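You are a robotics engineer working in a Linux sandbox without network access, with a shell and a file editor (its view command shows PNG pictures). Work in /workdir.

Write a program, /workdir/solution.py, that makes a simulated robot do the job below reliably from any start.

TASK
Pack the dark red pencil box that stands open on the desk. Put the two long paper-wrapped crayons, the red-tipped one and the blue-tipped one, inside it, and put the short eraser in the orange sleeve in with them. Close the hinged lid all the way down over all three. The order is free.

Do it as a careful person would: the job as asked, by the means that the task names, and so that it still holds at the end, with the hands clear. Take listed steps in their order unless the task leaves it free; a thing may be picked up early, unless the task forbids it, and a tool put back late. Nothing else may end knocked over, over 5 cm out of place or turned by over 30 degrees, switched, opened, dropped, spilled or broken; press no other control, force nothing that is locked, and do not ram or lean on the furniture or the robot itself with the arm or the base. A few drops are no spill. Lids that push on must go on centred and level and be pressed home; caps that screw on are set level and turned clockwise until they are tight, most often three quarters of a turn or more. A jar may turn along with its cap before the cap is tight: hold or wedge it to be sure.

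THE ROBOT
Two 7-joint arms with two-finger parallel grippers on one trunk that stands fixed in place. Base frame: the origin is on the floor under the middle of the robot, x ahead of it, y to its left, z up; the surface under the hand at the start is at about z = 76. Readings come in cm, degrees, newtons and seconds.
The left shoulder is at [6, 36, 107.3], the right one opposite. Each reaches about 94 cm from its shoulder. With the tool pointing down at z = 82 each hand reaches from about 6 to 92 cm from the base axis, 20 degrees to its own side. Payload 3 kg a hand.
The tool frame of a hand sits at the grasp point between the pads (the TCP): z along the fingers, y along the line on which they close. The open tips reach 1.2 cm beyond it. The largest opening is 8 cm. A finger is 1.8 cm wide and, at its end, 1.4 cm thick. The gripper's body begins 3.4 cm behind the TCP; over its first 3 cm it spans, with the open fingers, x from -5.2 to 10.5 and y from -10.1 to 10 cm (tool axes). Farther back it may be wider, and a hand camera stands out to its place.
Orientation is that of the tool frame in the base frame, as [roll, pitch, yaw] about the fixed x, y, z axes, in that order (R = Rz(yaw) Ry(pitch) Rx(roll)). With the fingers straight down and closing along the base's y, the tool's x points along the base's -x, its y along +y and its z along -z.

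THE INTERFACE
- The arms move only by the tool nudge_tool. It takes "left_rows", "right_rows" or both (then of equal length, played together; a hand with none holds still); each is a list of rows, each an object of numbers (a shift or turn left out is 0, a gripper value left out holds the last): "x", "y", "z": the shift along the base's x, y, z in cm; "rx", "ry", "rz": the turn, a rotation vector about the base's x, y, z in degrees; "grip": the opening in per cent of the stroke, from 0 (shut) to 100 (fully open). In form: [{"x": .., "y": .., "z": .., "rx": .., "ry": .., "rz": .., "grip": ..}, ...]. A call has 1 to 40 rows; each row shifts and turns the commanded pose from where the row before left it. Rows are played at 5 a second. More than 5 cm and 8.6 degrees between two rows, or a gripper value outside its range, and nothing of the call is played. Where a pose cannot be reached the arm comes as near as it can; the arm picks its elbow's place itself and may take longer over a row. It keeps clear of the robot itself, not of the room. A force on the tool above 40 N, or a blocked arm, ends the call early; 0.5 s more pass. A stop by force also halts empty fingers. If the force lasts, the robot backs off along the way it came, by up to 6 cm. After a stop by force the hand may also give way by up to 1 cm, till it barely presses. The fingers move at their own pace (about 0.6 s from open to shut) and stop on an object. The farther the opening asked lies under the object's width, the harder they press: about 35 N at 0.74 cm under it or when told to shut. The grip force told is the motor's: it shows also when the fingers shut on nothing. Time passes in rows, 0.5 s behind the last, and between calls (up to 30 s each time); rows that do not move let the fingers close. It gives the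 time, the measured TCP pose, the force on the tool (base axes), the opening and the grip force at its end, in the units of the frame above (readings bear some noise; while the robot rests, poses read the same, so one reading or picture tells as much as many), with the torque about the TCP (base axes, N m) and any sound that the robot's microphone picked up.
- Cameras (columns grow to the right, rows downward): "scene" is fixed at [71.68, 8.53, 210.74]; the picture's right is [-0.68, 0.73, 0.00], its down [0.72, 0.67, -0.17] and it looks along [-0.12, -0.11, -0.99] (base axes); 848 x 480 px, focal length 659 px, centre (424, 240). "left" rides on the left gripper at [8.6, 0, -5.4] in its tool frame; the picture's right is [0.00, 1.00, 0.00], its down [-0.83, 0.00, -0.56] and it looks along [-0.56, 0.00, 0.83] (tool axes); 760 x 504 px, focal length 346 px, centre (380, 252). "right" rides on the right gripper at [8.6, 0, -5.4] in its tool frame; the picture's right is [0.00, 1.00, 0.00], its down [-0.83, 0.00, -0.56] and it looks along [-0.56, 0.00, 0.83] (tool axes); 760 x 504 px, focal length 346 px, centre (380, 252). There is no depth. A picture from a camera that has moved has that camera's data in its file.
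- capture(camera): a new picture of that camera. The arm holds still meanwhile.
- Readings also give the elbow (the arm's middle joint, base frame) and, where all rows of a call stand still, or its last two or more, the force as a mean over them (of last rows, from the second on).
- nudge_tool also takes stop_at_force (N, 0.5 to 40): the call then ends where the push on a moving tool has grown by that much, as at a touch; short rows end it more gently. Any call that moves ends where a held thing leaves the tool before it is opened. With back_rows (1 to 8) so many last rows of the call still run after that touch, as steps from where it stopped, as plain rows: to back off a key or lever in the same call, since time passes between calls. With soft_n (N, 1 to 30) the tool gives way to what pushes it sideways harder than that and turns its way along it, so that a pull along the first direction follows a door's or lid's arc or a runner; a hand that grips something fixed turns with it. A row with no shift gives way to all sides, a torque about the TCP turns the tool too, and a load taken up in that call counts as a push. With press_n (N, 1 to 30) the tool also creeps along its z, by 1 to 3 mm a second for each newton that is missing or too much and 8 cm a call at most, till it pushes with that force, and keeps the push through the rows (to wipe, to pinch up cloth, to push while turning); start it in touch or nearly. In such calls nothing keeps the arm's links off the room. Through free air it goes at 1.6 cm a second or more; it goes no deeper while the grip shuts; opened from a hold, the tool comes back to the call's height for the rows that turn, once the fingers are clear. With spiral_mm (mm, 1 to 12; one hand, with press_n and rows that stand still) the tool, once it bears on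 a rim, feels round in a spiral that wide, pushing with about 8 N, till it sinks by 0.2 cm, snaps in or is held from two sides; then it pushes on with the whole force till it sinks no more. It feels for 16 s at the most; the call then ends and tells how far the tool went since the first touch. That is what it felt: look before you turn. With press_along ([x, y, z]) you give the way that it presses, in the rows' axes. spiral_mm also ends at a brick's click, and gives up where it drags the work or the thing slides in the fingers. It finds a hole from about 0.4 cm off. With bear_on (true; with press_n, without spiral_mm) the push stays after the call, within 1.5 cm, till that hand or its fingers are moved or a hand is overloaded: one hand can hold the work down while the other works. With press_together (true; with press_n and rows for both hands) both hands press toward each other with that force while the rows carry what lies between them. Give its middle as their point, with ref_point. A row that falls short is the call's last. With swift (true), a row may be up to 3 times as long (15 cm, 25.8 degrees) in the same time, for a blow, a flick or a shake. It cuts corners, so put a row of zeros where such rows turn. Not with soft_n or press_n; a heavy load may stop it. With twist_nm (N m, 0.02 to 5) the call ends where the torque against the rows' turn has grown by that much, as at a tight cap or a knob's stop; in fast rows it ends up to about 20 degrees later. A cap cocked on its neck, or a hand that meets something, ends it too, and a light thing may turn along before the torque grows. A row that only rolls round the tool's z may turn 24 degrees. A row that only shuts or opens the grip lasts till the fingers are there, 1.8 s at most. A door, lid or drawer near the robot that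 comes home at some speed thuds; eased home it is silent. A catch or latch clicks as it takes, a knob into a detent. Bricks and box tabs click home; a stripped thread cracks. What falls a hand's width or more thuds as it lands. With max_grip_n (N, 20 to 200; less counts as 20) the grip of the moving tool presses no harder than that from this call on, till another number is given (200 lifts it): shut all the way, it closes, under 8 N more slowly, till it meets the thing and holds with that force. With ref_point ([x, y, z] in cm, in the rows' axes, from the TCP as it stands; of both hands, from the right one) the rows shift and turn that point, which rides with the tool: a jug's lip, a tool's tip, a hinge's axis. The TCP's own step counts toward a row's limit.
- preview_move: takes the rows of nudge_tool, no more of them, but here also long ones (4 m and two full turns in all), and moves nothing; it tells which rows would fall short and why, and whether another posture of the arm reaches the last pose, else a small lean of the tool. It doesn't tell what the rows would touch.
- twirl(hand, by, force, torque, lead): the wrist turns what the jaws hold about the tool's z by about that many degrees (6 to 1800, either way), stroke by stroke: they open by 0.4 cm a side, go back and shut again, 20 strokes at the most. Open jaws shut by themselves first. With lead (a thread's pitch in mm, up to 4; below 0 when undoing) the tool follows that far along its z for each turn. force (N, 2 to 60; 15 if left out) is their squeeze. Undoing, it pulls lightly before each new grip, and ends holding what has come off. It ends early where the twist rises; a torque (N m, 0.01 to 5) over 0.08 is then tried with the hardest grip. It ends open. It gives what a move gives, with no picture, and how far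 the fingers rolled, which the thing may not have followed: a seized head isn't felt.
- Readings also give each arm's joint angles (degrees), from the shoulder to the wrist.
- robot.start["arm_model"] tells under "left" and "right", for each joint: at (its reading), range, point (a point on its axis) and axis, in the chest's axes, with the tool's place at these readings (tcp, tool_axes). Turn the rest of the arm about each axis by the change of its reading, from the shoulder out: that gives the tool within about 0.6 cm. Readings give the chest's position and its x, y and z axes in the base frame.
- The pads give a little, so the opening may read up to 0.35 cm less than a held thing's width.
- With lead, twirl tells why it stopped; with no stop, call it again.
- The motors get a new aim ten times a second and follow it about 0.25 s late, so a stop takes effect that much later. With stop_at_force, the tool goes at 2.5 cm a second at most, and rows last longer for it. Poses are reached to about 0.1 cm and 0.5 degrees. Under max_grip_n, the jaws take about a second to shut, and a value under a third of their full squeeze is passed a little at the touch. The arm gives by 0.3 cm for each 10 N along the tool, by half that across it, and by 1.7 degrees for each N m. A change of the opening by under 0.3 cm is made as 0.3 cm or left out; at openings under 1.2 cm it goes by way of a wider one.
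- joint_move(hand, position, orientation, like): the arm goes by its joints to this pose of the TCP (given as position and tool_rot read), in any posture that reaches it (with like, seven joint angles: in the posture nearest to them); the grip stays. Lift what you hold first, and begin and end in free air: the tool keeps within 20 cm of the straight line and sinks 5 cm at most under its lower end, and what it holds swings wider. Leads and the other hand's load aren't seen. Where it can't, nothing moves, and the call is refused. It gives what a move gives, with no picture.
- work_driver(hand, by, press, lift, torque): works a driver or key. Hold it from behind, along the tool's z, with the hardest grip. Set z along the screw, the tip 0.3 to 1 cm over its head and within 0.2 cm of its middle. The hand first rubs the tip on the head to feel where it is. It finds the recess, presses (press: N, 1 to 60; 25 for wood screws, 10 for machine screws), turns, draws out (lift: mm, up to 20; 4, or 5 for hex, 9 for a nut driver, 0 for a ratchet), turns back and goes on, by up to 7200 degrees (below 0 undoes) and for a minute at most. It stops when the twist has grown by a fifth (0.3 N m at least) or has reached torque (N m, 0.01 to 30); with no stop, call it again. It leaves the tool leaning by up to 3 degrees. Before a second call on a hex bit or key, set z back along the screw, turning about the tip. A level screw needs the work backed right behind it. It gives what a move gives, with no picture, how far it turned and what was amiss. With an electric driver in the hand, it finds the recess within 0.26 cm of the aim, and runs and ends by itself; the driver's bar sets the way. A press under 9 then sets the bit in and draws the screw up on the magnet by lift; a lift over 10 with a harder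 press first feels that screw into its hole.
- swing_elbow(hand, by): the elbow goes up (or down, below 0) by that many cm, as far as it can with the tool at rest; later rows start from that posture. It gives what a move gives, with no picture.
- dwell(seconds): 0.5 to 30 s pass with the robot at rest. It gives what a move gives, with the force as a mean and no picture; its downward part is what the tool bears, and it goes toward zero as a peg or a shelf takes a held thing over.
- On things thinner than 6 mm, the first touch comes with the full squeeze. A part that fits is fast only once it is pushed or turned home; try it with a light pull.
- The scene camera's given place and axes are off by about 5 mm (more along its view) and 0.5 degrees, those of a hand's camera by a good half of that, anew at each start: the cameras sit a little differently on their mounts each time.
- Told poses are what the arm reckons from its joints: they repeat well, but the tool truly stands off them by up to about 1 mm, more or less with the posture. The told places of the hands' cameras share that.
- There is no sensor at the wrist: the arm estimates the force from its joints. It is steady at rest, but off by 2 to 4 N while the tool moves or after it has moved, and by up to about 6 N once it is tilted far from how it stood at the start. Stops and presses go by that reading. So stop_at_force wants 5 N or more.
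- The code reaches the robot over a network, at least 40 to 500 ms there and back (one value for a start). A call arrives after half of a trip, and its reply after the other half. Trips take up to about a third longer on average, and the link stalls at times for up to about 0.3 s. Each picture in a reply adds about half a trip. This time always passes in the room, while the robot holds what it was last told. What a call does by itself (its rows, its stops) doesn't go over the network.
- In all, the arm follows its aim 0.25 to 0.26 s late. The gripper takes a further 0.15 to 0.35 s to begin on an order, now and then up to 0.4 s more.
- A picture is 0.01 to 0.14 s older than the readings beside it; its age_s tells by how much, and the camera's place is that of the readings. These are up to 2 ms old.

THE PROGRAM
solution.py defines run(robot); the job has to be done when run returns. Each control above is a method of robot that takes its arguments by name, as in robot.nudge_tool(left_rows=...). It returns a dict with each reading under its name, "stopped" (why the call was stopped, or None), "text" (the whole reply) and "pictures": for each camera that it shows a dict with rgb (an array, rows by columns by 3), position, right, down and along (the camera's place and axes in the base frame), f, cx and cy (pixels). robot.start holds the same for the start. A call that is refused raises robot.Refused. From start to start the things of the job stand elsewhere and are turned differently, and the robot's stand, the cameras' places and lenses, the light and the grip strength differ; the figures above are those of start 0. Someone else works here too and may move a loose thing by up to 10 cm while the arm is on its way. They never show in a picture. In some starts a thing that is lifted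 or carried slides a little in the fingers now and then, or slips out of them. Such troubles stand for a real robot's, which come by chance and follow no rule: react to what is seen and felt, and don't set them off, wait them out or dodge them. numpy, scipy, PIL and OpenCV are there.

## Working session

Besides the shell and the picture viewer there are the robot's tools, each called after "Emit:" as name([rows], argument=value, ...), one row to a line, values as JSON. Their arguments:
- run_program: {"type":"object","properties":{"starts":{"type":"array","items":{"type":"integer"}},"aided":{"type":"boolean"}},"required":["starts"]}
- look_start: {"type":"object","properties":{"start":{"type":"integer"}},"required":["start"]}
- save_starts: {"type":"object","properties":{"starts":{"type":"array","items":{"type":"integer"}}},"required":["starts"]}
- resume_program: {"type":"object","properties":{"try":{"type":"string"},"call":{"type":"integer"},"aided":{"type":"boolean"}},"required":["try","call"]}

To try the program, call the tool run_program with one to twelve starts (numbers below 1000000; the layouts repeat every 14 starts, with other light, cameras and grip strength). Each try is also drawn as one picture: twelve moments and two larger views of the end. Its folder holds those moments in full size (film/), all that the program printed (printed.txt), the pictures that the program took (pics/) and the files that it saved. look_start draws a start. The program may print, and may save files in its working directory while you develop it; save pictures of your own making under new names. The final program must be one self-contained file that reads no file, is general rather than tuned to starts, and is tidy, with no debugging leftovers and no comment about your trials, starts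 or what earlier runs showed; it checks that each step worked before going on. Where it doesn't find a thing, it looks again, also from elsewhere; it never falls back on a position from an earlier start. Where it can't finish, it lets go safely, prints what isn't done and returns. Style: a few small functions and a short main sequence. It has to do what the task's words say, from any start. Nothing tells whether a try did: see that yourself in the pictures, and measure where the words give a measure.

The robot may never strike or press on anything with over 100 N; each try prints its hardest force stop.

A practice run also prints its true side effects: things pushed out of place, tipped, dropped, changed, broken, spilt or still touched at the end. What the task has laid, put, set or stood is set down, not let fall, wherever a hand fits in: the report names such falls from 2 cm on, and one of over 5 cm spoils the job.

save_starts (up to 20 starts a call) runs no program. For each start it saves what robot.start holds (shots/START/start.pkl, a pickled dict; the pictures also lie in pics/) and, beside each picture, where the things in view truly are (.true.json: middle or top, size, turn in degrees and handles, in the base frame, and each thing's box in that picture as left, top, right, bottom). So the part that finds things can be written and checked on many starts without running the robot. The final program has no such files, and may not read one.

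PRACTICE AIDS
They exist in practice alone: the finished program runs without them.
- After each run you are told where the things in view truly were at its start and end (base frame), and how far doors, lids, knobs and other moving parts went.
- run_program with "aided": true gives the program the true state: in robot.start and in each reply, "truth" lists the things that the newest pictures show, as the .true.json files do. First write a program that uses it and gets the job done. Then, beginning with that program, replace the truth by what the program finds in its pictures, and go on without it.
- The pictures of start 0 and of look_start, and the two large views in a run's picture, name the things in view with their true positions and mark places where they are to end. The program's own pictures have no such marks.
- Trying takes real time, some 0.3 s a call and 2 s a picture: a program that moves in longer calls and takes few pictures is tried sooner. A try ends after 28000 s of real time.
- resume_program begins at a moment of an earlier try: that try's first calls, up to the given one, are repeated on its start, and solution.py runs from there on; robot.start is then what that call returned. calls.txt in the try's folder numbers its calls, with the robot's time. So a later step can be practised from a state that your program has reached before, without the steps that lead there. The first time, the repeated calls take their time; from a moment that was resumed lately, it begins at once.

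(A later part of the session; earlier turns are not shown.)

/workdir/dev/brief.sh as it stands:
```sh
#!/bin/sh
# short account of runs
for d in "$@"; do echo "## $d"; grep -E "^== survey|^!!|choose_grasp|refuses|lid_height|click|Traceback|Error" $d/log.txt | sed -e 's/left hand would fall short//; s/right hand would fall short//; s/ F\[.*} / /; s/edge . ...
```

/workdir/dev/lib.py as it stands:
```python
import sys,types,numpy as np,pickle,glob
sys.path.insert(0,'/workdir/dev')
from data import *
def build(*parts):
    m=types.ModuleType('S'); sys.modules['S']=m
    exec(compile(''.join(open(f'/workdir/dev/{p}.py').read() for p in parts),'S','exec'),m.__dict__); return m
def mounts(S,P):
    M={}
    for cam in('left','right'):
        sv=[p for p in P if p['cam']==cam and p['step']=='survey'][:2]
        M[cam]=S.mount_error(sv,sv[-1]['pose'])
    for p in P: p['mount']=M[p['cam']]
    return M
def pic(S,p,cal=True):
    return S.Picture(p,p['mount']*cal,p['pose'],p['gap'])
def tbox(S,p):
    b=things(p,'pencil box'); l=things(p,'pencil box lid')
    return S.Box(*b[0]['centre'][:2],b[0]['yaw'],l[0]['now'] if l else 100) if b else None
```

Emit:
run_program(starts=[26,27,28,29,31,34], aided=true)

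```text
start 26: the program ran to its end; ended at 388 s after 199 calls; force stops 0; side effects: none; picture: runs/014_start26/film.png
truly, at the start (base frame, cm): crayon middle [47.2, 26.8, 76.4], turned -106.0 degrees; pencil box middle [62.4, -19.2, 77.7], turned -88.0 degrees; crayon middle [61.9, 15.2, 76.4], turned -151.0 degrees; eraser middle [65.5, -42.9, 76.6], turned -101.0 degrees; pencil box lid middle [70.2, -19.0, 84.7], turned to 100.0 degrees (shut 0.0, open 100.0); hole press lever middle [76.6, -41.0, 89.5], turned to -0.0 degrees (shut 0.0, open 30.0); hole press pin middle [81.5, -41.0, 83.0], slid to -0.0 (shut 0.0, open 2.2); chipboard scrap middle [73.2, -32.9, 76.1], turned -20.0 degrees
truly, at the end (base frame, cm): pencil box middle [62.6, -19.2, 77.7], turned -89.0 degrees; pencil box lid middle [62.6, -19.3, 80.6], turned to -0.0 degrees (shut 0.0, open 100.0); hole press lever middle [76.6, -41.0, 89.5], turned to -0.0 degrees (shut 0.0, open 30.0); hole press pin middle [81.5, -41.0, 83.0], slid to -0.0 (shut 0.0, open 2.2); rubber stamp middle [75.0, 44.0, 77.4], turned -90.0 degrees; wooden plaque middle [76.5, 56.0, 76.6], turned -87.0 degrees; embosser bed middle [82.5, -62.8, 79.8], slid to 0.0 (shut 0.0, open 12.0); rubber stamp middle [80.5, 44.0, 77.4], turned -85.0 degrees; hole press middle [80.3, -41.0, 81.0], turned -90.0 degrees; embosser roller middle [82.5, -69.0, 82.0], turned to -0.0 degrees (shut 0.0, open 360.0); sanding block middle [76.0, 70.0, 77.5], turned 0.0 degrees; chipboard scrap middle [73.2, -32.9, 76.1], turned -20.0 degrees; ink pad middle [79.0, 33.0, 76.8], turned -90.0 degrees; embossing press middle [82.5, -69.0, 81.1], turned -90.0 degrees; paint dauber middle [88.5, 56.0, 80.1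], turned -90.0 degrees; right desk drawer middle [63.1, -55.0, 65.3], slid to 0.0 (shut 0.0, open 32.0)
truly, parts that move: pencil box lid turns from 0 (shut) to 100 (open) degrees: 100 at the start, -0 to 100 on the way, -0 at the end; hole press lever turns from 0 (shut) to 30 (open) degrees: -0 at the start, -0 to -0 on the way, -0 at the end; hole press pin slides from 0 (shut) to 22 (open) mm: -0 at the start, -0 to -0 on the way, -0 at the end; embosser crank turns from 0 (shut) to 720 (open) degrees: 0 at the start, 0 to 0 on the way, 0 at the end; embosser bed slides from 0 (shut) to 120 (open) mm: 0 at the start, 0 to 0 on the way, 0 at the end; embosser roller turns from 0 (shut) to 360 (open) degrees: -0 at the start, -0 to -0 on the way, -0 at the end; left desk drawer slides from 0 (shut) to 320 (open) mm: 0 at the start, 0 to 0 on the way, 0 at the end; middle desk drawer slides from 0 (shut) to 320 (open) mm: 0 at the start, 0 to 0 on the way, 0 at the end
Setback: the red crayon is no longer where it was
Done: both crayons and the eraser are in the box, and its lid is shut.

start 27: the program ran to its end; ended at 543 s after 235 calls; force stops 0; side effects: none; picture: runs/014_start27/film.png
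truly, at the start (base frame, cm): crayon middle [62.7, 28.5, 76.4], turned 56.0 degrees; pencil box middle [52.5, -4.3, 77.7], turned -130.0 degrees; crayon middle [59.7, 39.8, 76.4], turned -170.0 degrees; eraser middle [62.2, -25.9, 76.6], turned 124.0 degrees; pencil box lid middle [58.5, -9.3, 84.7], turned to 100.0 degrees (shut 0.0, open 100.0); hole press lever middle [76.6, -36.0, 89.5], turned to -0.0 degrees (shut 0.0, open 30.0); hole press pin middle [81.5, -36.0, 83.0], slid to -0.0 (shut 0.0, open 2.2); chipboard scrap middle [73.2, -28.0, 76.1], turned -20.0 degrees; chipboard scrap middle [74.0, -15.1, 76.1], turned -65.0 degrees; hole press middle [80.2, -36.0, 81.0], turned -90.0 degrees; self-adhesive rose middle [82.0, -23.0, 76.6], turned -16.0 degrees
truly, at the end (base frame, cm): pencil box middle [52.7, -4.5, 77.7], turned -129.0 degrees; pencil box lid middle [52.6, -4.5, 80.6], turned to -0.0 degrees (shut 0.0, open 100.0); embosser crank middle [74.3, -64.0, 87.2], turned to 0.0 degrees (shut 0.0, open 720.0); hole press lever middle [76.6, -36.0, 89.5], turned to -0.0 degrees (shut 0.0, open 30.0); rubber stamp middle [75.0, 49.0, 77.4], turned -90.0 degrees; embosser roller middle [82.5, -64.0, 82.0], turned to -0.0 degrees (shut 0.0, open 360.0); hole press pin middle [81.5, -36.0, 83.0], slid to -0.0 (shut 0.0, open 2.2); embosser bed middle [82.5, -57.8, 79.8], slid to 0.0 (shut 0.0, open 12.0); wooden plaque middle [76.5, 61.0, 76.6], turned -87.0 degrees; rubber stamp middle [80.5, 49.0, 77.4], turned -85.0 degrees; ink pad middle [79.0, 38.0, 76.8], turned -90.0 degrees; embossing press middle [82.5, -64.0, 81.1], turned -90.0 degrees; hole press middle [80.2, -36.0, 81.0], turned -90.0 degrees; sanding block middle [76.0, 75.0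, 77.5], turned 0.0 degrees; paint dauber middle [88.5, 61.0, 80.1], turned -90.0 degrees; chipboard scrap middle [73.2, -28.0, 76.1], turned -20.0 degrees
truly, parts that move: pencil box lid turns from 0 (shut) to 100 (open) degrees: 100 at the start, -0 to 100 on the way, -0 at the end; hole press lever turns from 0 (shut) to 30 (open) degrees: -0 at the start, -0 to -0 on the way, -0 at the end; hole press pin slides from 0 (shut) to 22 (open) mm: -0 at the start, -0 to -0 on the way, -0 at the end; embosser crank turns from 0 (shut) to 720 (open) degrees: 0 at the start, 0 to 0 on the way, 0 at the end; embosser bed slides from 0 (shut) to 120 (open) mm: 0 at the start, 0 to 0 on the way, 0 at the end; embosser roller turns from 0 (shut) to 360 (open) degrees: -0 at the start, -0 to -0 on the way, -0 at the end; middle desk drawer slides from 0 (shut) to 320 (open) mm: 0 at the start, 0 to 0 on the way, 0 at the end; right desk drawer slides from 0 (shut) to 320 (open) mm: 0 at the start, 0 to 0 on the way, 0 at the end
Setback: the left hand did not get where it was sent (stopped in row 6 (left hand): the held thing left the tool; the commanded pose is now the measured one)
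Setback: the right hand did not get where it was sent (stopped in row 5 (right hand): the held thing left the tool; the commanded pose is now the measured one)
Done: both crayons and the eraser are in the box, and its lid is shut.

start 28: the program ran to its end; ended at 445 s after 194 calls; force stops 0; side effects: none; picture: runs/014_start28/film.png
truly, at the start (base frame, cm): crayon middle [54.8, 11.3, 76.4], turned -139.0 degrees; pencil box middle [61.6, -5.4, 77.7], turned 166.0 degrees; crayon middle [61.9, 25.7, 76.4], turned 172.0 degrees; eraser middle [55.5, -32.8, 76.6], turned -11.0 degrees; pencil box lid middle [59.8, -13.0, 84.7], turned to 100.0 degrees (shut 0.0, open 100.0); hole press lever middle [81.6, -41.0, 89.5], turned to -0.0 degrees (shut 0.0, open 30.0); chipboard scrap middle [79.0, -20.1, 76.1], turned -65.0 degrees; chipboard scrap middle [78.2, -32.9, 76.1], turned -20.0 degrees
truly, at the end (base frame, cm): pencil box middle [61.8, -5.5, 77.7], turned 167.0 degrees; pencil box lid middle [61.8, -5.5, 80.6], turned to -0.0 degrees (shut 0.0, open 100.0); hole press lever middle [81.6, -41.0, 89.5], turned to -0.0 degrees (shut 0.0, open 30.0); embosser crank middle [79.3, -69.0, 87.2], turned to 0.0 degrees (shut 0.0, open 720.0); rubber stamp middle [80.0, 44.0, 77.4], turned -90.0 degrees; hole press pin middle [86.5, -41.0, 83.0], slid to -0.0 (shut 0.0, open 2.2); wooden plaque middle [81.5, 56.0, 76.6], turned -87.0 degrees; rubber stamp middle [85.5, 44.0, 77.4], turned -85.0 degrees; embosser bed middle [87.5, -62.8, 79.8], slid to 0.0 (shut 0.0, open 12.0); sanding block middle [81.0, 70.0, 77.5], turned 0.0 degrees; embosser roller middle [87.5, -69.0, 82.0], turned to -0.0 degrees (shut 0.0, open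 360.0); hole press middle [85.3, -41.0, 81.0], turned -90.0 degrees; chipboard scrap middle [78.2, -32.9, 76.1], turned -20.0 degrees; ink pad middle [84.0, 33.0, 76.8], turned -90.0 degrees
truly, parts that move: pencil box lid turns from 0 (shut) to 100 (open) degrees: 100 at the start, -0 to 100 on the way, -0 at the end; hole press lever turns from 0 (shut) to 30 (open) degrees: -0 at the start, -0 to -0 on the way, -0 at the end; embosser crank turns from 0 (shut) to 720 (open) degrees: 0 at the start, 0 to 0 on the way, 0 at the end; hole press pin slides from 0 (shut) to 22 (open) mm: -0 at the start, -0 to -0 on the way, -0 at the end; embosser bed slides from 0 (shut) to 120 (open) mm: 0 at the start, 0 to 0 on the way, 0 at the end; embosser roller turns from 0 (shut) to 360 (open) degrees: -0 at the start, -0 to -0 on the way, -0 at the end; middle desk drawer slides from 0 (shut) to 320 (open) mm: 0 at the start, 0 to 0 on the way, 0 at the end; left desk drawer slides from 0 (shut) to 320 (open) mm: 0 at the start, 0 to 0 on the way, 0 at the end
Setback: the blue crayon is no longer where it was
Setback: the left hand did not get where it was sent (stopped in row 7 (left hand): the held thing left the tool; the commanded pose is now the measured one)
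Done: both crayons and the eraser are in the box, and its lid is shut.

start 29: the program ran to its end; ended at 432 s after 179 calls; force stops 0; side effects: none; picture: runs/014_start29/film.png
truly, at the start (base frame, cm): crayon middle [59.8, 29.5, 76.4], turned 29.0 degrees; pencil box middle [50.0, -1.0, 77.7], turned 7.0 degrees; crayon middle [47.6, 20.0, 76.4], turned -178.0 degrees; eraser middle [43.2, -15.1, 76.6], turned 85.0 degrees; pencil box lid middle [49.1, 6.7, 84.7], turned to 100.0 degrees (shut 0.0, open 100.0); hole press lever middle [71.6, -36.0, 89.5], turned to -0.0 degrees (shut 0.0, open 30.0); chipboard scrap middle [69.0, -15.1, 76.1], turned -65.0 degrees; ink pad middle [74.0, 38.0, 76.8], turned -90.0 degrees; chipboard scrap middle [68.2, -28.0, 76.1], turned -20.0 degrees; rubber stamp middle [70.0, 49.0, 77.4], turned -90.0 degrees; chipboard scrap middle [75.1, 28.9, 76.1], turned -105.0 degrees; self-adhesive rose middle [77.0, -23.0, 76.6], turned -16.0 degrees; rubber stamp middle [75.5, 49.0, 77.4], turned -85.0 degrees; hole press pin middle [76.5, -36.0, 83.0], slid to -0.0 (shut 0.0, open 2.2); waxed backing card middle [78.0, -20.8, 76.0], turned -98.0 degrees; self-adhesive rose middle [79.0, -18.5, 76.6], turned -53.0 degrees
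truly, at the end (base frame, cm): pencil box lid middle [50.1, -0.9, 80.6], turned to -0.0 degrees (shut 0.0, open 100.0); embosser crank middle [69.3, -64.0, 87.2], turned to 0.0 degrees (shut 0.0, open 720.0); hole press lever middle [71.6, -36.0, 89.5], turned to -0.0 degrees (shut 0.0, open 30.0); rubber stamp middle [70.0, 49.0, 77.4], turned -90.0 degrees; embosser roller middle [77.5, -64.0, 82.0], turned to -0.0 degrees (shut 0.0, open 360.0); embosser bed middle [77.5, -57.8, 79.8], slid to 0.0 (shut 0.0, open 12.0); hole press pin middle [76.5, -36.0, 83.0], slid to -0.0 (shut 0.0, open 2.2); rubber stamp middle [75.5, 49.0, 77.4], turned -85.0 degrees; wooden plaque middle [71.5, 61.0, 76.6], turned -87.0 degrees; embossing press middle [77.5, -64.0, 81.1], turned -90.0 degrees; ink pad middle [74.0, 38.0, 76.8], turned -90.0 degrees; hole press middle [75.2, -36.0, 81.0], turned -90.0 degrees; paint dauber middle [83.5, 61.0, 80.1], turned -90.0 degrees; sanding block middle [71.0, 75.0, 77.5], turned 0.0 degrees; chipboard scrap middle [68.2, -28.0, 76.1], turned -20.0 degrees; paint palette middle [86.0, 52.0, 76.5], turned -90.0 degrees
truly, parts that move: pencil box lid turns from 0 (shut) to 100 (open) degrees: 100 at the start, -0 to 100 on the way, -0 at the end; hole press lever turns from 0 (shut) to 30 (open) degrees: -0 at the start, -0 to -0 on the way, -0 at the end; hole press pin slides from 0 (shut) to 22 (open) mm: -0 at the start, -0 to -0 on the way, -0 at the end; embosser crank turns from 0 (shut) to 720 (open) degrees: 0 at the start, 0 to 0 on the way, 0 at the end; embosser bed slides from 0 (shut) to 120 (open) mm: 0 at the start, 0 to 0 on the way, 0 at the end; embosser roller turns from 0 (shut) to 360 (open) degrees: -0 at the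 start, -0 to -0 on the way, -0 at the end; middle desk drawer slides from 0 (shut) to 320 (open) mm: 0 at the start, 0 to 0 on the way, 0 at the end; left desk drawer slides from 0 (shut) to 320 (open) mm: 0 at the start, 0 to 0 on the way, 0 at the end
Done: both crayons and the eraser are in the box, and its lid is shut.

start 31: the program ran to its end; ended at 453 s after 225 calls; force stops 0; side effects: none; picture: runs/014_start31/film.png
truly, at the start (base frame, cm): crayon middle [65.7, 36.7, 76.4], turned -118.0 degrees; pencil box middle [54.3, 1.2, 77.7], turned 165.0 degrees; crayon middle [64.8, 25.1, 76.4], turned -47.0 degrees; eraser middle [57.3, -11.8, 76.6], turned -81.0 degrees; pencil box lid middle [52.2, -6.3, 84.7], turned to 100.0 degrees (shut 0.0, open 100.0); chipboard scrap middle [74.0, -20.1, 76.1], turned -65.0 degrees; hole press lever middle [76.6, -41.0, 89.5], turned to -0.0 degrees (shut 0.0, open 30.0); chipboard scrap middle [73.2, -32.9, 76.1], turned -20.0 degrees; self-adhesive rose middle [84.0, -23.5, 76.6], turned -53.0 degrees; self-adhesive rose middle [82.0, -28.0, 76.6], turned -16.0 degrees; waxed backing card middle [83.0, -25.7, 76.0], turned -98.0 degrees; pink craft mat middle [85.8, 0.0, 76.1], turned -103.0 degrees; sequin pot lid middle [89.3, -4.8, 77.8], turned -90.0 degrees; hole press pin middle [81.5, -41.0, 83.0], slid to -0.0 (shut 0.0, open 2.2); steel ruler middle [92.2, -5.3, 76.3], turned -103.0 degrees; middle desk drawer middle [63.1, 0.0, 65.3], slid to 0.0 (shut 0.0, open 32.0)
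truly, at the end (base frame, cm): pencil box middle [54.3, 1.2, 77.7], turned 165.0 degrees; pencil box lid middle [54.3, 1.2, 80.6], turned to -0.0 degrees (shut 0.0, open 100.0); hole press lever middle [76.6, -41.0, 89.5], turned to -0.0 degrees (shut 0.0, open 30.0); hole press pin middle [81.5, -41.0, 83.0], slid to -0.0 (shut 0.0, open 2.2); rubber stamp middle [75.0, 44.0, 77.4], turned -90.0 degrees; wooden plaque middle [76.5, 56.0, 76.6], turned -87.0 degrees; embosser bed middle [82.5, -62.8, 79.8], slid to 0.0 (shut 0.0, open 12.0); rubber stamp middle [80.5, 44.0, 77.4], turned -85.0 degrees; embosser roller middle [82.5, -69.0, 82.0], turned to -0.0 degrees (shut 0.0, open 360.0); hole press middle [80.3, -41.0, 81.0], turned -90.0 degrees; sanding block middle [76.0, 70.0, 77.5], turned 0.0 degrees; chipboard scrap middle [73.2, -32.9, 76.1], turned -20.0 degrees; ink pad middle [79.0, 33.0, 76.8], turned -90.0 degrees; embossing press middle [82.5, -69.0, 81.1], turned -90.0 degrees; paint dauber middle [88.5, 56.0, 80.1], turned -90.0 degrees
truly, parts that move: pencil box lid turns from 0 (shut) to 100 (open) degrees: 100 at the start, -0 to 100 on the way, -0 at the end; hole press lever turns from 0 (shut) to 30 (open) degrees: -0 at the start, -0 to -0 on the way, -0 at the end; hole press pin slides from 0 (shut) to 22 (open) mm: -0 at the start, -0 to -0 on the way, -0 at the end; middle desk drawer slides from 0 (shut) to 320 (open) mm: 0 at the start, 0 to 0 on the way, 0 at the end; embosser bed slides from 0 (shut) to 120 (open) mm: 0 at the start, 0 to 0 on the way, 0 at the end; embosser crank turns from 0 (shut) to 720 (open) degrees: 0 at the start, 0 to 0 on the way, 0 at the end; embosser roller turns from 0 (shut) to 360 (open) degrees: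 -0 at the start, -0 to -0 on the way, -0 at the end; roller yoke slides from 0 (shut) to 3 (open) mm: -0 at the start, -0 to -0 on the way, -0 at the end
Setback: the red crayon is no longer where it was
Setback: the left hand did not get where it was sent (stopped in row 7 (left hand): the held thing left the tool; the commanded pose is now the measured one)
Done: both crayons and the eraser are in the box, and its lid is shut.

start 34: the program ran to its end; ended at 466 s after 205 calls; force stops 0; side effects: none; picture: runs/014_start34/film.png
truly, at the start (base frame, cm): crayon middle [67.6, 34.2, 76.4], turned 89.0 degrees; pencil box middle [60.5, 1.0, 77.7], turned -150.0 degrees; crayon middle [51.9, 24.7, 76.4], turned 39.0 degrees; eraser middle [45.5, -16.5, 76.6], turned -102.0 degrees; pencil box lid middle [64.4, -5.8, 84.7], turned to 100.0 degrees (shut 0.0, open 100.0); chipboard scrap middle [74.0, -25.1, 76.1], turned -65.0 degrees; hole press lever middle [76.6, -46.0, 89.5], turned to -0.0 degrees (shut 0.0, open 30.0); chipboard scrap middle [73.2, -37.9, 76.1], turned -20.0 degrees; middle desk drawer middle [63.1, -5.0, 65.3], slid to 0.0 (shut 0.0, open 32.0)
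truly, at the end (base frame, cm): pencil box middle [60.5, 1.0, 77.7], turned -151.0 degrees; pencil box lid middle [60.5, 1.0, 80.6], turned to -0.0 degrees (shut 0.0, open 100.0); hole press lever middle [76.6, -46.0, 89.5], turned to -0.0 degrees (shut 0.0, open 30.0); embosser crank middle [74.3, -74.0, 87.2], turned to 0.0 degrees (shut 0.0, open 720.0); hole press pin middle [81.5, -46.0, 83.0], slid to -0.0 (shut 0.0, open 2.2); wooden plaque middle [76.5, 51.0, 76.6], turned -87.0 degrees; rubber stamp middle [75.0, 39.0, 77.4], turned -90.0 degrees; sanding block middle [76.0, 65.0, 77.5], turned 0.0 degrees; hole press middle [80.3, -46.0, 81.0], turned -90.0 degrees; chipboard scrap middle [73.2, -37.9, 76.1], turned -20.0 degrees; rubber stamp middle [80.5, 39.0, 77.4], turned -85.0 degrees; embosser bed middle [82.5, -67.8, 79.8], slid to 0.0 (shut 0.0, open 12.0); embosser roller middle [82.5, -74.0, 82.0], turned to -0.0 degrees (shut 0.0, open 360.0); paint dauber middle [88.5, 51.0, 80.1], turned -90.0 degrees; sponge middle [77.0, 76.0, 77.6]; self-adhesive rose middle [82.0, -33.0, 76.6], turned -16.0 degrees
truly, parts that move: pencil box lid turns from 0 (shut) to 100 (open) degrees: 100 at the start, -0 to 100 on the way, -0 at the end; hole press lever turns from 0 (shut) to 30 (open) degrees: -0 at the start, -0 to -0 on the way, -0 at the end; middle desk drawer slides from 0 (shut) to 320 (open) mm: 0 at the start, 0 to 0 on the way, 0 at the end; hole press pin slides from 0 (shut) to 22 (open) mm: -0 at the start, -0 to -0 on the way, -0 at the end; embosser crank turns from 0 (shut) to 720 (open) degrees: 0 at the start, 0 to 0 on the way, 0 at the end; embosser bed slides from 0 (shut) to 120 (open) mm: 0 at the start, 0 to 0 on the way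, 0 at the end; embosser roller turns from 0 (shut) to 360 (open) degrees: -0 at the start, -0 to -0 on the way, -0 at the end; left desk drawer slides from 0 (shut) to 320 (open) mm: 0 at the start, 0 to 0 on the way, 0 at the end
Setback: the red crayon is not between the fingers
Done: both crayons and the eraser are in the box, and its lid is shut.
```

```bash
cd /workdir; for s in 26 27 28 31 34; do echo "== $s"; W=150 dev/brief.sh runs/014_start$s; done 2>&1 | head -150
```

```text
== 26
## runs/014_start26
== survey pics 0-14 box(62.4,-19.2,-88,lid 100) red(47.1,26.8,-106) era(65.4,-42.8,-101) blu(61.9,15.2,-150) packed [] 
   choose_grasp left hold(w0.8,12,1.4) [47.5, 28.2, 77.5, -106.1, 12.0] 2.60 3.0s
!! pick Setback('the red crayon is no longer where it was')
== survey pics 17-23 box(62.4,-19.2,-88,lid 98) era(65.4,-42.6,-100) blu(61.8,15.3,-151) red(51.2,22.6,-106) packed [] 
   choose_grasp left hold(w0.8,12,1.4) [51.5, 23.9, 77.5, -105.6, 12.0] 2.60 3.2s
== survey pics 29-35 box(62.4,-19.2,-88,lid 100) era(65.4,-42.6,-101) red(61.2,-13.7,141) blu(61.8,15.2,-151) packed ['red'] 
   choose_grasp right hold(w0.8,12,1.4) [60.6, 14.6, 77.5, 29.1, 12.0] 2.60 3.3s
== survey pics 41-47 box(62.4,-19.2,-88,lid 98) era(65.4,-42.7,-100) blu(62.6,-23.3,-138) red(61.3,-13.8,141) packed ['blu', 'red'] 
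   choose_grasp right hold(w2.2,12,0.9) [65.2, -43.6, 77.5, 79.6, 12.0] 4.00 4.5s
== survey pics 53-59 box(62.4,-19.2,-88,lid 98) blu(62.5,-23.4,-138) red(61.3,-13.8,141) era(61.5,-18.7,-178) packed ['blu', 'era', 'red'] 
== survey pics 61-66 box(62.4,-19.3,-89,lid 54) blu(62.5,-23.4,-138) red(61.3,-13.8,141) era(61.5,-18.7,-178) packed ['blu', 'era', 'red'] 
   lid_height 0.24 0.0s
369.3 r [58.5, -19.34, 82.28, 1.1, -0.0]  click
   lid_height -0.21 0.0s
== survey pics 68-73 box(62.6,-19.2,-89,lid 0) blu(62.5,-23.4,-138) red(61.3,-13.8,141) era(61.5,-18.7,-178) packed ['blu', 'era', 'red'] 
== 27
## runs/014_start27
== survey pics 0-14 box(52.6,-4.5,-130,lid 100) era(62.5,-26.0,124) red(62.8,28.3,56) blu(59.6,40.1,-170) packed [] 
   choose_grasp left hold(w0.8,12,1.4) [62.0, 27.2, 77.5, 56.3, 12.0] 2.60 2.5s
== survey pics 20-26 box(52.6,-4.5,-130,lid 100) red(55.3,-0.0,100) era(62.2,-26.1,123) blu(59.8,39.7,-169) packed ['red'] 
   choose_grasp left hold(w0.8,12,1.4) [58.4, 39.4, 77.5, 10.6, 12.0] 2.60 1.8s
!! carry Setback('the left hand did not get where it was sent (stopped in row 6 (left hand): the held thing left the tool; the commanded pose is now t
== survey pics 30-36 box(52.6,-4.6,-130,lid 100) red(55.5,-0.4,101) era(62.2,-26.1,122) blu(58.1,27.7,-168) packed ['red'] 
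   choose_grasp left hold(w0.8,12,1.4) [59.5, 27.9, 77.5, -168.0, 12.0] 2.60 3.0s
== survey pics 42-48 box(52.6,-4.5,-130,lid 100) red(55.4,-0.5,100) era(62.2,-26.1,123) blu(49.9,-8.4,0) packed ['blu', 'red'] 
   choose_grasp right hold(w2.2,0,0.0) [62.2, -26.1, 77.3, 122.6, 0.0] 4.00 3.9s
!! carry Setback('the right hand did not get where it was sent (stopped in row 5 (right hand): the held thing left the tool; the commanded pose is now
== survey pics 52-58 box(52.6,-4.5,-130,lid 100) red(55.3,-0.1,100) era(62.6,-26.2,105) blu(49.9,-8.4,-0) packed ['blu', 'red'] 
   choose_grasp right hold(w2.2,0,0.9) [62.8, -27.1, 77.3, 105.0, 0.0] 4.00 3.7s
== survey pics 64-70 box(52.6,-4.6,-130,lid 100) red(55.4,-0.7,100) blu(49.9,-8.5,0) era(51.9,-4.7,-39) packed ['blu', 'era', 'red'] 
== survey pics 72-77 box(52.5,-4.4,-130,lid 55) red(55.4,-0.7,100) blu(49.9,-8.5,0) era(51.9,-4.7,-39) packed ['blu', 'era', 'red'] 
   lid_height 0.25 0.0s
517.9 l [49.57, -1.99, 82.25, -39.4, 0.2]  click
   lid_height -0.19 0.0s
== survey pics 79-84 box(52.8,-4.6,-130,lid 0) red(55.4,-0.7,100) blu(49.9,-8.5,0) era(51.9,-4.7,-39) packed ['blu', 'era', 'red'] 
== 28
## runs/014_start28
== survey pics 0-14 box(61.5,-5.3,166,lid 99) era(55.6,-32.7,-12) red(54.9,11.4,-139) blu(62.0,25.8,172) packed [] 
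   choose_grasp left hold(w0.8,12,1.4) [55.9, 12.3, 77.5, -139.1, 12.0] 2.60 3.4s
== survey pics 20-26 box(61.5,-5.5,166,lid 100) era(55.5,-32.6,-11) blu(61.9,25.7,172) red(56.7,-3.0,116) packed ['red'] 
   choose_grasp left hold(w0.8,12,1.4) [63.3, 25.5, 77.5, -187.7, 12.0] 2.60 2.8s
!! pick Setback('the blue crayon is no longer where it was')
== survey pics 29-35 box(61.6,-5.5,166,lid 100) era(55.6,-32.6,-14) blu(62.7,32.8,171) red(56.8,-3.0,115) packed ['red'] 
   choose_grasp left hold(w0.8,12,1.4) [61.3, 33.0, 77.5, -8.6, 12.0] 2.60 1.9s
== survey pics 40-46 box(61.5,-5.5,166,lid 100) era(55.6,-32.8,-12) blu(65.9,-6.4,36) red(56.7,-3.0,116) packed ['blu', 'red'] 
   choose_grasp right hold(w2.2,22,0.0) [55.6, -32.8, 77.6, -12.1, 22.0] 4.00 3.0s
== survey pics 52-58 box(61.6,-5.5,166,lid 100) era(58.2,-3.4,-58) blu(65.9,-6.4,36) red(54.9,-3.8,118) packed ['blu', 'era', 'red'] 
== survey pics 60-65 box(61.8,-5.5,167,lid 54) era(58.2,-3.4,-58) blu(65.9,-6.4,36) red(54.9,-3.8,118) packed ['blu', 'era', 'red'] 
   lid_height 0.29 0.0s
420.8 l [62.84, -1.63, 82.28, -103.1, -0.1]  click
   lid_height -0.12 0.0s
== survey pics 67-72 box(61.9,-5.5,167,lid 0) era(58.2,-3.4,-58) blu(65.9,-6.4,36) red(54.9,-3.8,118) packed ['blu', 'era', 'red'] 
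== 31
## runs/014_start31
== survey pics 0-14 box(54.2,1.1,165,lid 100) era(57.2,-11.8,-81) red(65.7,36.8,-118) blu(64.7,25.2,-47) packed [] 
   choose_grasp left hold(w0.8,12,1.4) [65.1, 35.5, 77.5, 31.7, 12.0] 3.82 2.2s
!! pick Setback('the red crayon is no longer where it was')
== survey pics 17-23 box(54.2,1.1,165,lid 100) red(63.5,44.7,-117) era(57.2,-11.6,-81) blu(64.7,25.2,-47) packed [] 
   choose_grasp left hold(w0.8,12,1.4) [62.9, 43.5, 77.5, 48.3, 12.0] 3.14 1.9s
== survey pics 29-35 box(54.2,1.1,165,lid 100) era(57.1,-11.7,-80) blu(64.6,25.3,-47) red(58.5,-0.1,35) packed ['red'] 
   choose_grasp left hold(w0.8,12,1.4) [63.6, 26.3, 77.5, -32.3, 12.0] 3.14 2.1s
!! carry Setback('the left hand did not get where it was sent (stopped in row 7 (left hand): the held thing left the tool; the commanded pose is now t
== survey pics 39-45 box(54.2,1.2,165,lid 100) era(57.1,-11.7,-80) red(57.6,-0.6,-144) blu(55.7,11.8,-43) packed ['red'] 
   choose_grasp left hold(w0.8,12,0.0) [55.7, 11.8, 77.5, -42.9, 12.0] 2.60 3.9s
== survey pics 51-57 box(54.2,1.2,165,lid 100) era(57.1,-11.6,-81) blu(48.5,4.0,115) red(58.6,-0.1,36) packed ['blu', 'red'] 
   choose_grasp right hold(w2.2,22,1.6) [57.4, -13.2, 77.6, 99.1, 22.0] 4.00 1.4s
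== survey pics 63-69 box(54.2,1.1,164,lid 100) blu(49.1,2.4,-64) red(58.5,-0.3,35) era(53.6,1.1,59) packed ['blu', 'era', 'red'] 
== survey pics 71-76 box(54.1,1.2,165,lid 54) blu(49.1,2.4,-64) red(58.5,-0.3,35) era(53.6,1.1,59) packed ['blu', 'era', 'red'] 
   lid_height 0.20 0.0s
432.4 l [55.21, 5.03, 82.29, -105.5, -0.1]  click
   lid_height -0.19 0.0s
== survey pics 78-83 box(54.1,1.1,165,lid 1) blu(49.1,2.4,-64) red(58.5,-0.3,35) era(53.6,1.1,59) packed ['blu', 'era', 'red'] 
== 34
## runs/014_start34
== survey pics 0-14 box(60.6,1.0,-150,lid 100) era(45.6,-16.5,-101) red(67.8,34.2,88) blu(51.7,24.9,39) packed [] 
   choose_grasp left hold(w0.8,22,0.7) [67.8, 34.9, 77.6, -31.7, 22.0] 6.69 1.7s
!! pick Setback('the red crayon is not between the fingers')
== survey pics 18-24 box(60.6,1.2,-150,lid 100) era(45.6,-16.1,-101) red(67.5,34.7,123) blu(51.7,24.8,40) packed [] 
   choose_grasp left hold(w0.8,12,1.4) [66.8, 35.8, 77.5, -26.7, 12.0] 3.82 1.8s
== survey pics 30-36 box(60.6,1.1,-150,lid 100) era(45.9,-16.4,-98) blu(52.2,24.7,39) red(64.6,3.3,80) packed ['red'] 
   choose_grasp left hold(w0.8,12,1.4) [51.1, 23.8, 77.5, 39.3, 12.0] 2.60 3.4s
== survey pics 42-48 box(60.6,1.1,-150,lid 100) era(45.6,-16.3,-102) blu(56.7,-1.0,-20) red(64.6,3.3,80) packed ['blu', 'red'] 
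   choose_grasp right hold(w2.2,0,0.5) [45.5, -16.7, 77.3, 78.2, 0.0] 4.00 7.0s
== survey pics 54-60 box(60.6,1.1,-150,lid 100) red(64.6,3.3,80) era(60.7,2.1,120) blu(56.6,-1.0,-19) packed ['blu', 'era', 'red'] 
== survey pics 62-67 box(60.7,1.0,-150,lid 54) red(64.6,3.3,80) era(60.7,2.1,120) blu(56.6,-1.0,-19) packed ['blu', 'era', 'red'] 
   lid_height 0.16 0.0s
440.8 l [58.79, 4.45, 82.17, -60.4, 0.3]  click
   lid_height -0.27 0.0s
== survey pics 69-74 box(60.7,1.0,-150,lid 0) red(64.6,3.3,80) era(60.7,2.1,120) blu(56.6,-1.0,-19) packed ['blu', 'era', 'red'] 
```

View /workdir/runs/014_start27/film.png

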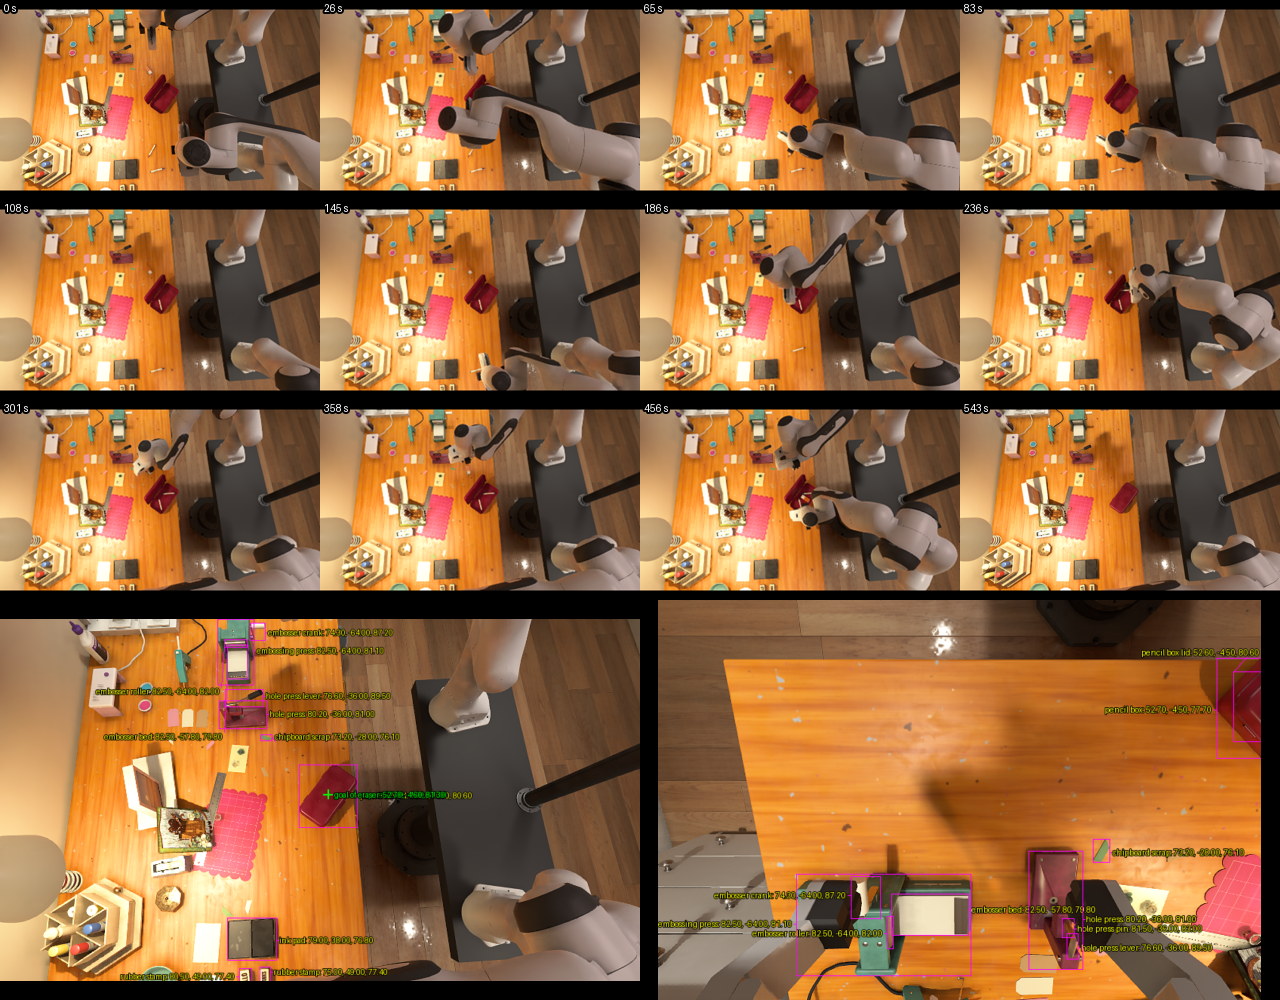

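```bash
cd /workdir; cat dev/p9_log.py; grep -n -B14 -A6 "not between" runs/014_start34/log.txt | cut -c1-220; ls runs/014_start34; cat dev/off.py
```

```text
# ---- development wrapper
import pickle as _pickle, time as _time, traceback as _tb
_LOG = open("log.txt", "w")
_PICS = []
_STEP = []
def _log(*a):
    _LOG.write(" ".join(map(str, a)) + "\n"); _LOG.flush()
def _truth(reply):
    out = []
    for t in reply.get("truth") or []:
        if t["name"] in ("crayon", "eraser", "pencil box"): out.append(f"{t['name'][:3]}{t['centre']}{t['yaw']:.0f}/{t.get('tilt')}".replace(" ", ""))
        if t["name"] == "pencil box lid": out.append(f"lid{t['now']}")
    return " ".join(out)
def _show(v):
    if isinstance(v, np.ndarray): return str(np.round(v if v.ndim == 1 else v[0], 1).tolist())
    if isinstance(v, Item): return f"{v.name[:3]}({v.x:.1f},{v.y:.1f},{wrap(v.yaw):.0f}{',edge' if v.size == ERASER_ON_EDGE else ''})"
    if isinstance(v, Box): return f"box({v.x:.1f},{v.y:.1f},{wrap(v.yaw):.0f},lid {v.lid:.0f})"
    if isinstance(v, Hold): return f"hold(w{v.width},{v.lean},{v.ahead:.1f})"
    if isinstance(v, list): return " ".join(map(_show, v))
    if isinstance(v, float): return f"{v:.2f}"
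    return str(getattr(v, "__name__", v))
_call = Rig.call
def _logged(self, control, **kw):
    reply = _call(self, control, **kw)
    hands = [h for h in SIDE if f"{h}_rows" in kw] or ([kw["camera"]] if kw.get("camera") in SIDE else [])
    opts = {k: v for k, v in kw.items() if "rows" not in k}
    if control == "capture":
        h = kw["camera"]
        _PICS.append(dict(reply["pictures"][h], cam=h, truth=reply.get("truth"), gap=self.gap(h), pose=self.pose(h), mount=self.mounts.get(h), time=self.now["time"], step=_STEP[-1] if _STEP else ""))
        if "survey" not in _STEP: _log("   picture", len(_PICS) - 1, _truth(reply))
    elif "survey" not in _STEP or reply["stopped"]:
        _log(f"{reply.get('time')}", *[f"{h[0]} {np.round(self.pose(h), 2).tolist()} F{self.now[h + '_contact_force']} g{self.gap(h)}" for h in hands], opts or "", ("STOP " + reply["stopped"][:70]) if reply["stopped"] else "", reply.get("heard", ""))
    return reply
Rig.call = _logged
_reaches = Rig.reaches
def _reaches_logged(self, hand, path):
    ok = _reaches(self, hand, path)
    if not ok: _log("   preview refuses", hand, np.round(path[-1], 1).tolist(), self.robot.preview_move(**{f"{hand}_rows": self.rows(hand, stepped([self.pose(hand), *path], 30, 45))})["text"][:160])
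    return ok
Rig.reaches = _reaches_logged
def _wrap(name, quiet):
    f = globals()[name]
    def g(*a, **k):
        _STEP.append(name); t = _time.process_time(); n = len(_PICS)
        if not quiet and name != "survey": _log("==", name, *[_show(x) for x in a if isinstance(x, (str, Hold, Item))])
        try:
            r = f(*a, **k)
        except Exception as e:
            _log("!!", name, repr(e)); raise
        finally:
            _STEP.pop()
        if name == "survey":
            s = a[1]; _log("== survey", f"pics {n}-{len(_PICS) - 1}", _show(s.box), *map(_show, s.items.values()), "packed", sorted(x[:3] for x in s.packed), f"edge {s.clutter.edge} {_time.process_time() - t:.1f}s")
        elif quiet and "survey" not in _STEP:
            _log("  ", name, *[_show(v) for v in (r if isinstance(r, tuple) else (r,))], f"{_time.process_time() - t:.1f}s")
        return r
    globals()[name] = g
for _n in ("survey", "pick", "carry", "set_down", "half_shut", "press_shut"): _wrap(_n, False)
for _n in ("choose_grasp", "choose_place", "choose_hold_and_stroke", "choose_last_stroke", "refind", "find_box", "lid_height"): _wrap(_n, True)
_run = run
def run(robot):
    try:
        _run(robot)
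    except Exception:
        _log(_tb.format_exc()); print("CRASH", _tb.format_exc()[-120:])
    finally:
        _pickle.dump(_PICS, open("shots.pkl", "wb"))
3-   choose_grasp left hold(w0.8,22,0.7) [67.8, 34.9, 77.6, -31.7, 22.0] 6.69 1.7s
4-54.7 l [60.7, 39.27, 97.96, -31.39, 22.2] F[-0.5, 0.2, -0.5] g6.71   
5-59.7 l [64.09, 37.15, 88.75, -32.01, 21.8] F[1.3, 1.3, -0.5] g6.71 {'stop_at_force': 8}  
6-   picture 15 cra[67.6,34.2,76.4]89/0 pen[60.5,1.0,77.7]-150/0 cra[51.9,24.7,76.4]39/0 era[45.5,-16.5,76.6]-102/0 lid100.0
7-   refind red(67.6,34.2,89) 0.4s
8-64.7 l [66.49, 35.73, 81.24, -31.49, 22.1] F[-0.4, 0.5, 1.4] g6.71 {'stop_at_force': 8}  
9-   picture 16 cra[67.6,34.2,76.4]89/0 pen[60.5,1.0,77.7]-150/0 cra[51.9,24.7,76.4]39/0 era[45.5,-16.5,76.6]-102/0 lid100.0
10-   refind red(67.5,34.2,89) 0.4s
11-67.5 l [67.26, 35.18, 78.91, -31.48, 22.3] F[0.2, -0.8, -1.0] g6.71 {'stop_at_force': 8}  
12-   picture 17 cra[67.6,34.2,76.4]89/0 pen[60.5,1.0,77.7]-150/0 cra[51.9,24.7,76.4]39/0 era[45.5,-16.5,76.6]-102/0 lid100.0
13-   refind red(67.5,34.1,89) 0.2s
14-72.9 l [67.87, 34.86, 77.37, -31.76, 21.8] F[1.8, 0.2, 0.7] g6.71 {'stop_at_force': 6} STOP stopped in row 19 (left hand): the force on the tool changed by as muc 
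15-74.0 l [67.91, 34.87, 77.5, -31.73, 21.8] F[2.0, 0.8, 0.1] g6.71   
16-77.6 l [68.07, 34.9, 78.12, -31.96, 21.7] F[0.2, 0.1, 13.3] g0.0 {'max_grip_n': 25}  
17:!! pick Setback('the red crayon is not between the fingers')
18-80.3 l [61.1, 39.09, 97.35, -31.84, 21.5] F[2.0, -1.3, -0.8] g0.0   
19-82.7 l [59.97, 52.07, 110.05, 0.3, -19.8] F[0.5, -1.5, 0.9] g8.0   
20-== survey pics 18-24 box(60.6,1.2,-150,lid 100) era(45.6,-16.1,-101) red(67.5,34.7,123) blu(51.7,24.8,40) packed [] edge 45.0 5.5s
21-== pick red(67.5,34.7,123)
22-   choose_grasp left hold(w0.8,12,1.4) [66.8, 35.8, 77.5, -26.7, 12.0] 3.82 1.8s
23-111.9 l [62.77, 37.97, 98.03, -26.64, 12.0] F[-0.6, -0.5, 1.3] g4.01   
calls.txt
film
film.png
log.txt
pics
printed.txt
shots.pkl
solution.py
import sys,time; sys.path.insert(0,'/workdir/dev')
from lib import *
import cv2
np.set_printoptions(precision=1,suppress=True,linewidth=170)
S=build('p1_head','p2_see','p3_plan','p4_act')
class Fake:
    def __init__(s,st): s.start=st
    def preview_move(s,**k): return {'text':'ok'}
def load(run):
    P=pickle.load(open(f'/workdir/runs/{run}/shots.pkl','rb'))
    n=2*len(S.LOOKOUTS+S.FURTHER_LOOKOUTS)
    for cam in S.SIDE:
        sv=[p for p in P[:n] if p['cam']==cam]; m=S.mount_error(sv,sv[-1]['pose'])
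        for p in P:
            if p['cam']==cam: p['mount']=m
    ps=[pic(S,p) for p in P[:n+1]]
    sc=S.Scene(); sc.box=S.find_box(ps[:n],None,True); sc.find_items(ps); sc.map_clutter(ps[:n])
    rig=S.Rig(Fake(pickle.load(open(f'/workdir/shots/{int(run.split("start")[1])%14}/start.pkl','rb'))))
    return rig,sc,P
def heights(sc,res=.25):
    xs,ys=np.arange(36,95,res),np.arange(-70,70,res)
    H=np.zeros((len(xs),len(ys)))
    for z in np.arange(0.3,20,1):
        d=S.ndimage.map_coordinates(sc.clutter.field,(S.grid(xs,ys,(76+z,))-sc.clutter.ORIGIN).T,order=1).reshape(H.shape); H[d<0]=z+2
    im=cv2.applyColorMap(np.uint8(H*11.5),cv2.COLORMAP_JET); im[H==0]=255
    px=lambda p: np.int32((p[:,1::-1]-[-70,36])/res)
    for i in sc.items.values(): cv2.polylines(im,[cv2.convexHull(px(i.corners()))],1,(0,140,0),1)
    cv2.polylines(im,[cv2.convexHull(px(sc.box.world(S.TRAY)))],1,(0,0,160),1)
    return im,px
if __name__=='__main__':
    ims=[]
    for run in sys.argv[1:]:
        rig,sc,P=load(run); im,px=heights(sc)
        for t in P[0]['truth']+P[1]['truth']:
            if 'handles' in t and 'lid' not in t['name']: cv2.circle(im,tuple(px(np.array(t['handles']))[0].tolist()),5,(255,0,255),1)
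        for name,it in list(sc.items.items()):
            t=time.time(); hand,hold,pose,gap=S.choose_grasp(rig,sc,it)
            way=np.array([S.backed_off(pose,b) for b in range(0,18,2)])
            print(run,name,hand,hold.lean,round(hold.ahead,1),pose,'skew',round(S.wrap(2*(pose[3]-it.yaw))/2),'body',sc.clutter.room(way,S.BODY_POINTS).min().round(1),'fingers',sc.clutter.room(way[:2],S.finger_points(gap)).min().round(1),f'{time.time()-t:.1f}s')
            cv2.polylines(im,[cv2.convexHull(px(S.on_tool(way[0],S.BODY_POINTS[:156])))],1,(0,0,0),1)
        h=S.choose_hold_and_stroke(rig,sc); print('  lid',h[0],S.headroom(sc,h[1]).round(1),S.headroom(sc,h[3]).round(1))
        ims.append(im)
    while len(ims)%2: ims.append(0*ims[0])
    cv2.imwrite('/workdir/pics/sheet.png',np.vstack([np.hstack(ims[i:i+2]) for i in range(0,len(ims),2)]))
```

```bash
cd /workdir; python3 dev/sheet.py runs/014_start34 14,15,16,17 2 2>&1 | tail -2; cat dev/sheet.py; grep -n -i "left the tool" -B6 -A3 runs/014_start28/log.txt | cut -c1-200
```

```text
                  ~~~~^^^^^^^^^^^^^^^^^^^^^^^^^^^^^^
FileNotFoundError: [Errno 2] No such file or directory: 'runs/runs/014_start34/shots.pkl'
import sys,pickle,numpy as np,cv2
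run=sys.argv[1]; idx=[int(i) for i in sys.argv[2].split(',')]
P=pickle.load(open(f'runs/{run}/shots.pkl','rb'))
ims=[]
for i in idx:
    im=P[i]['rgb'][...,::-1].copy(); cv2.putText(im,f"{i} {P[i].get('step','')} {P[i].get('cam')}",(5,20),0,.6,(255,255,255),2); ims.append(im)
c=int(sys.argv[3]) if len(sys.argv)>3 else 2
while len(ims)%c: ims.append(0*ims[0])
im=np.vstack([np.hstack(ims[i:i+c]) for i in range(0,len(ims),c)])
if im.shape[1]>1600: im=cv2.resize(im,None,fx=1600/im.shape[1],fy=1600/im.shape[1],interpolation=cv2.INTER_AREA)
cv2.imwrite('pics/sheet.png',im); print(len(P),[ (i,p.get('step')) for i,p in enumerate(P)])
64-   choose_place [67.0, -5.8, 77.8, -143.7, 12.0] [61.3, 33.0, 86.0, -8.7, 11.8] [67.0, -5.8, 86.0, -143.7, 12.0] 0.1s
65-213.4 l [61.25, 33.05, 85.94, -8.68, 11.9] F[-1.7, 0.2, 0.4] g0.62   
66-218.2 l [67.05, -5.76, 85.98, -143.48, 11.9] F[0.0, -0.1, 0.4] g0.68   
67-219.2 l [67.06, -5.75, 85.77, -144.16, 12.0] F[0.7, -1.1, 1.5] g0.68 {'stop_at_force': 8}  
68-   picture 39 cra[57.2,-4.3,76.7]-64/0 pen[61.6,-5.4,77.7]166/0 cra[66.0,-6.5,84.6]36/91 era[55.5,-32.8,76.6]-11/0 lid100.0
69-   find_box box(61.3,-5.6,168,lid 100) 0.1s
70:221.9 l [67.03, -5.75, 82.27, -143.82, 12.0] F[-0.3, -0.6, 1.7] g0.0 {'stop_at_force': 8} STOP stopped in row 7 (left hand): the held thing left the tool; the comman 
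71-224.2 l [69.71, -3.76, 98.0, -143.82, 12.0] F[1.2, -0.6, -0.7] g0.0   
72-229.4 l [60.05, 51.87, 110.18, 0.0, -20.0] F[1.8, 0.1, -1.1] g7.98   
73-== survey pics 40-46 box(61.5,-5.5,166,lid 100) era(55.6,-32.8,-12) blu(65.9,-6.4,36) red(56.7,-3.0,116) packed ['blu', 'red'] edge 50.0 6.0s
```

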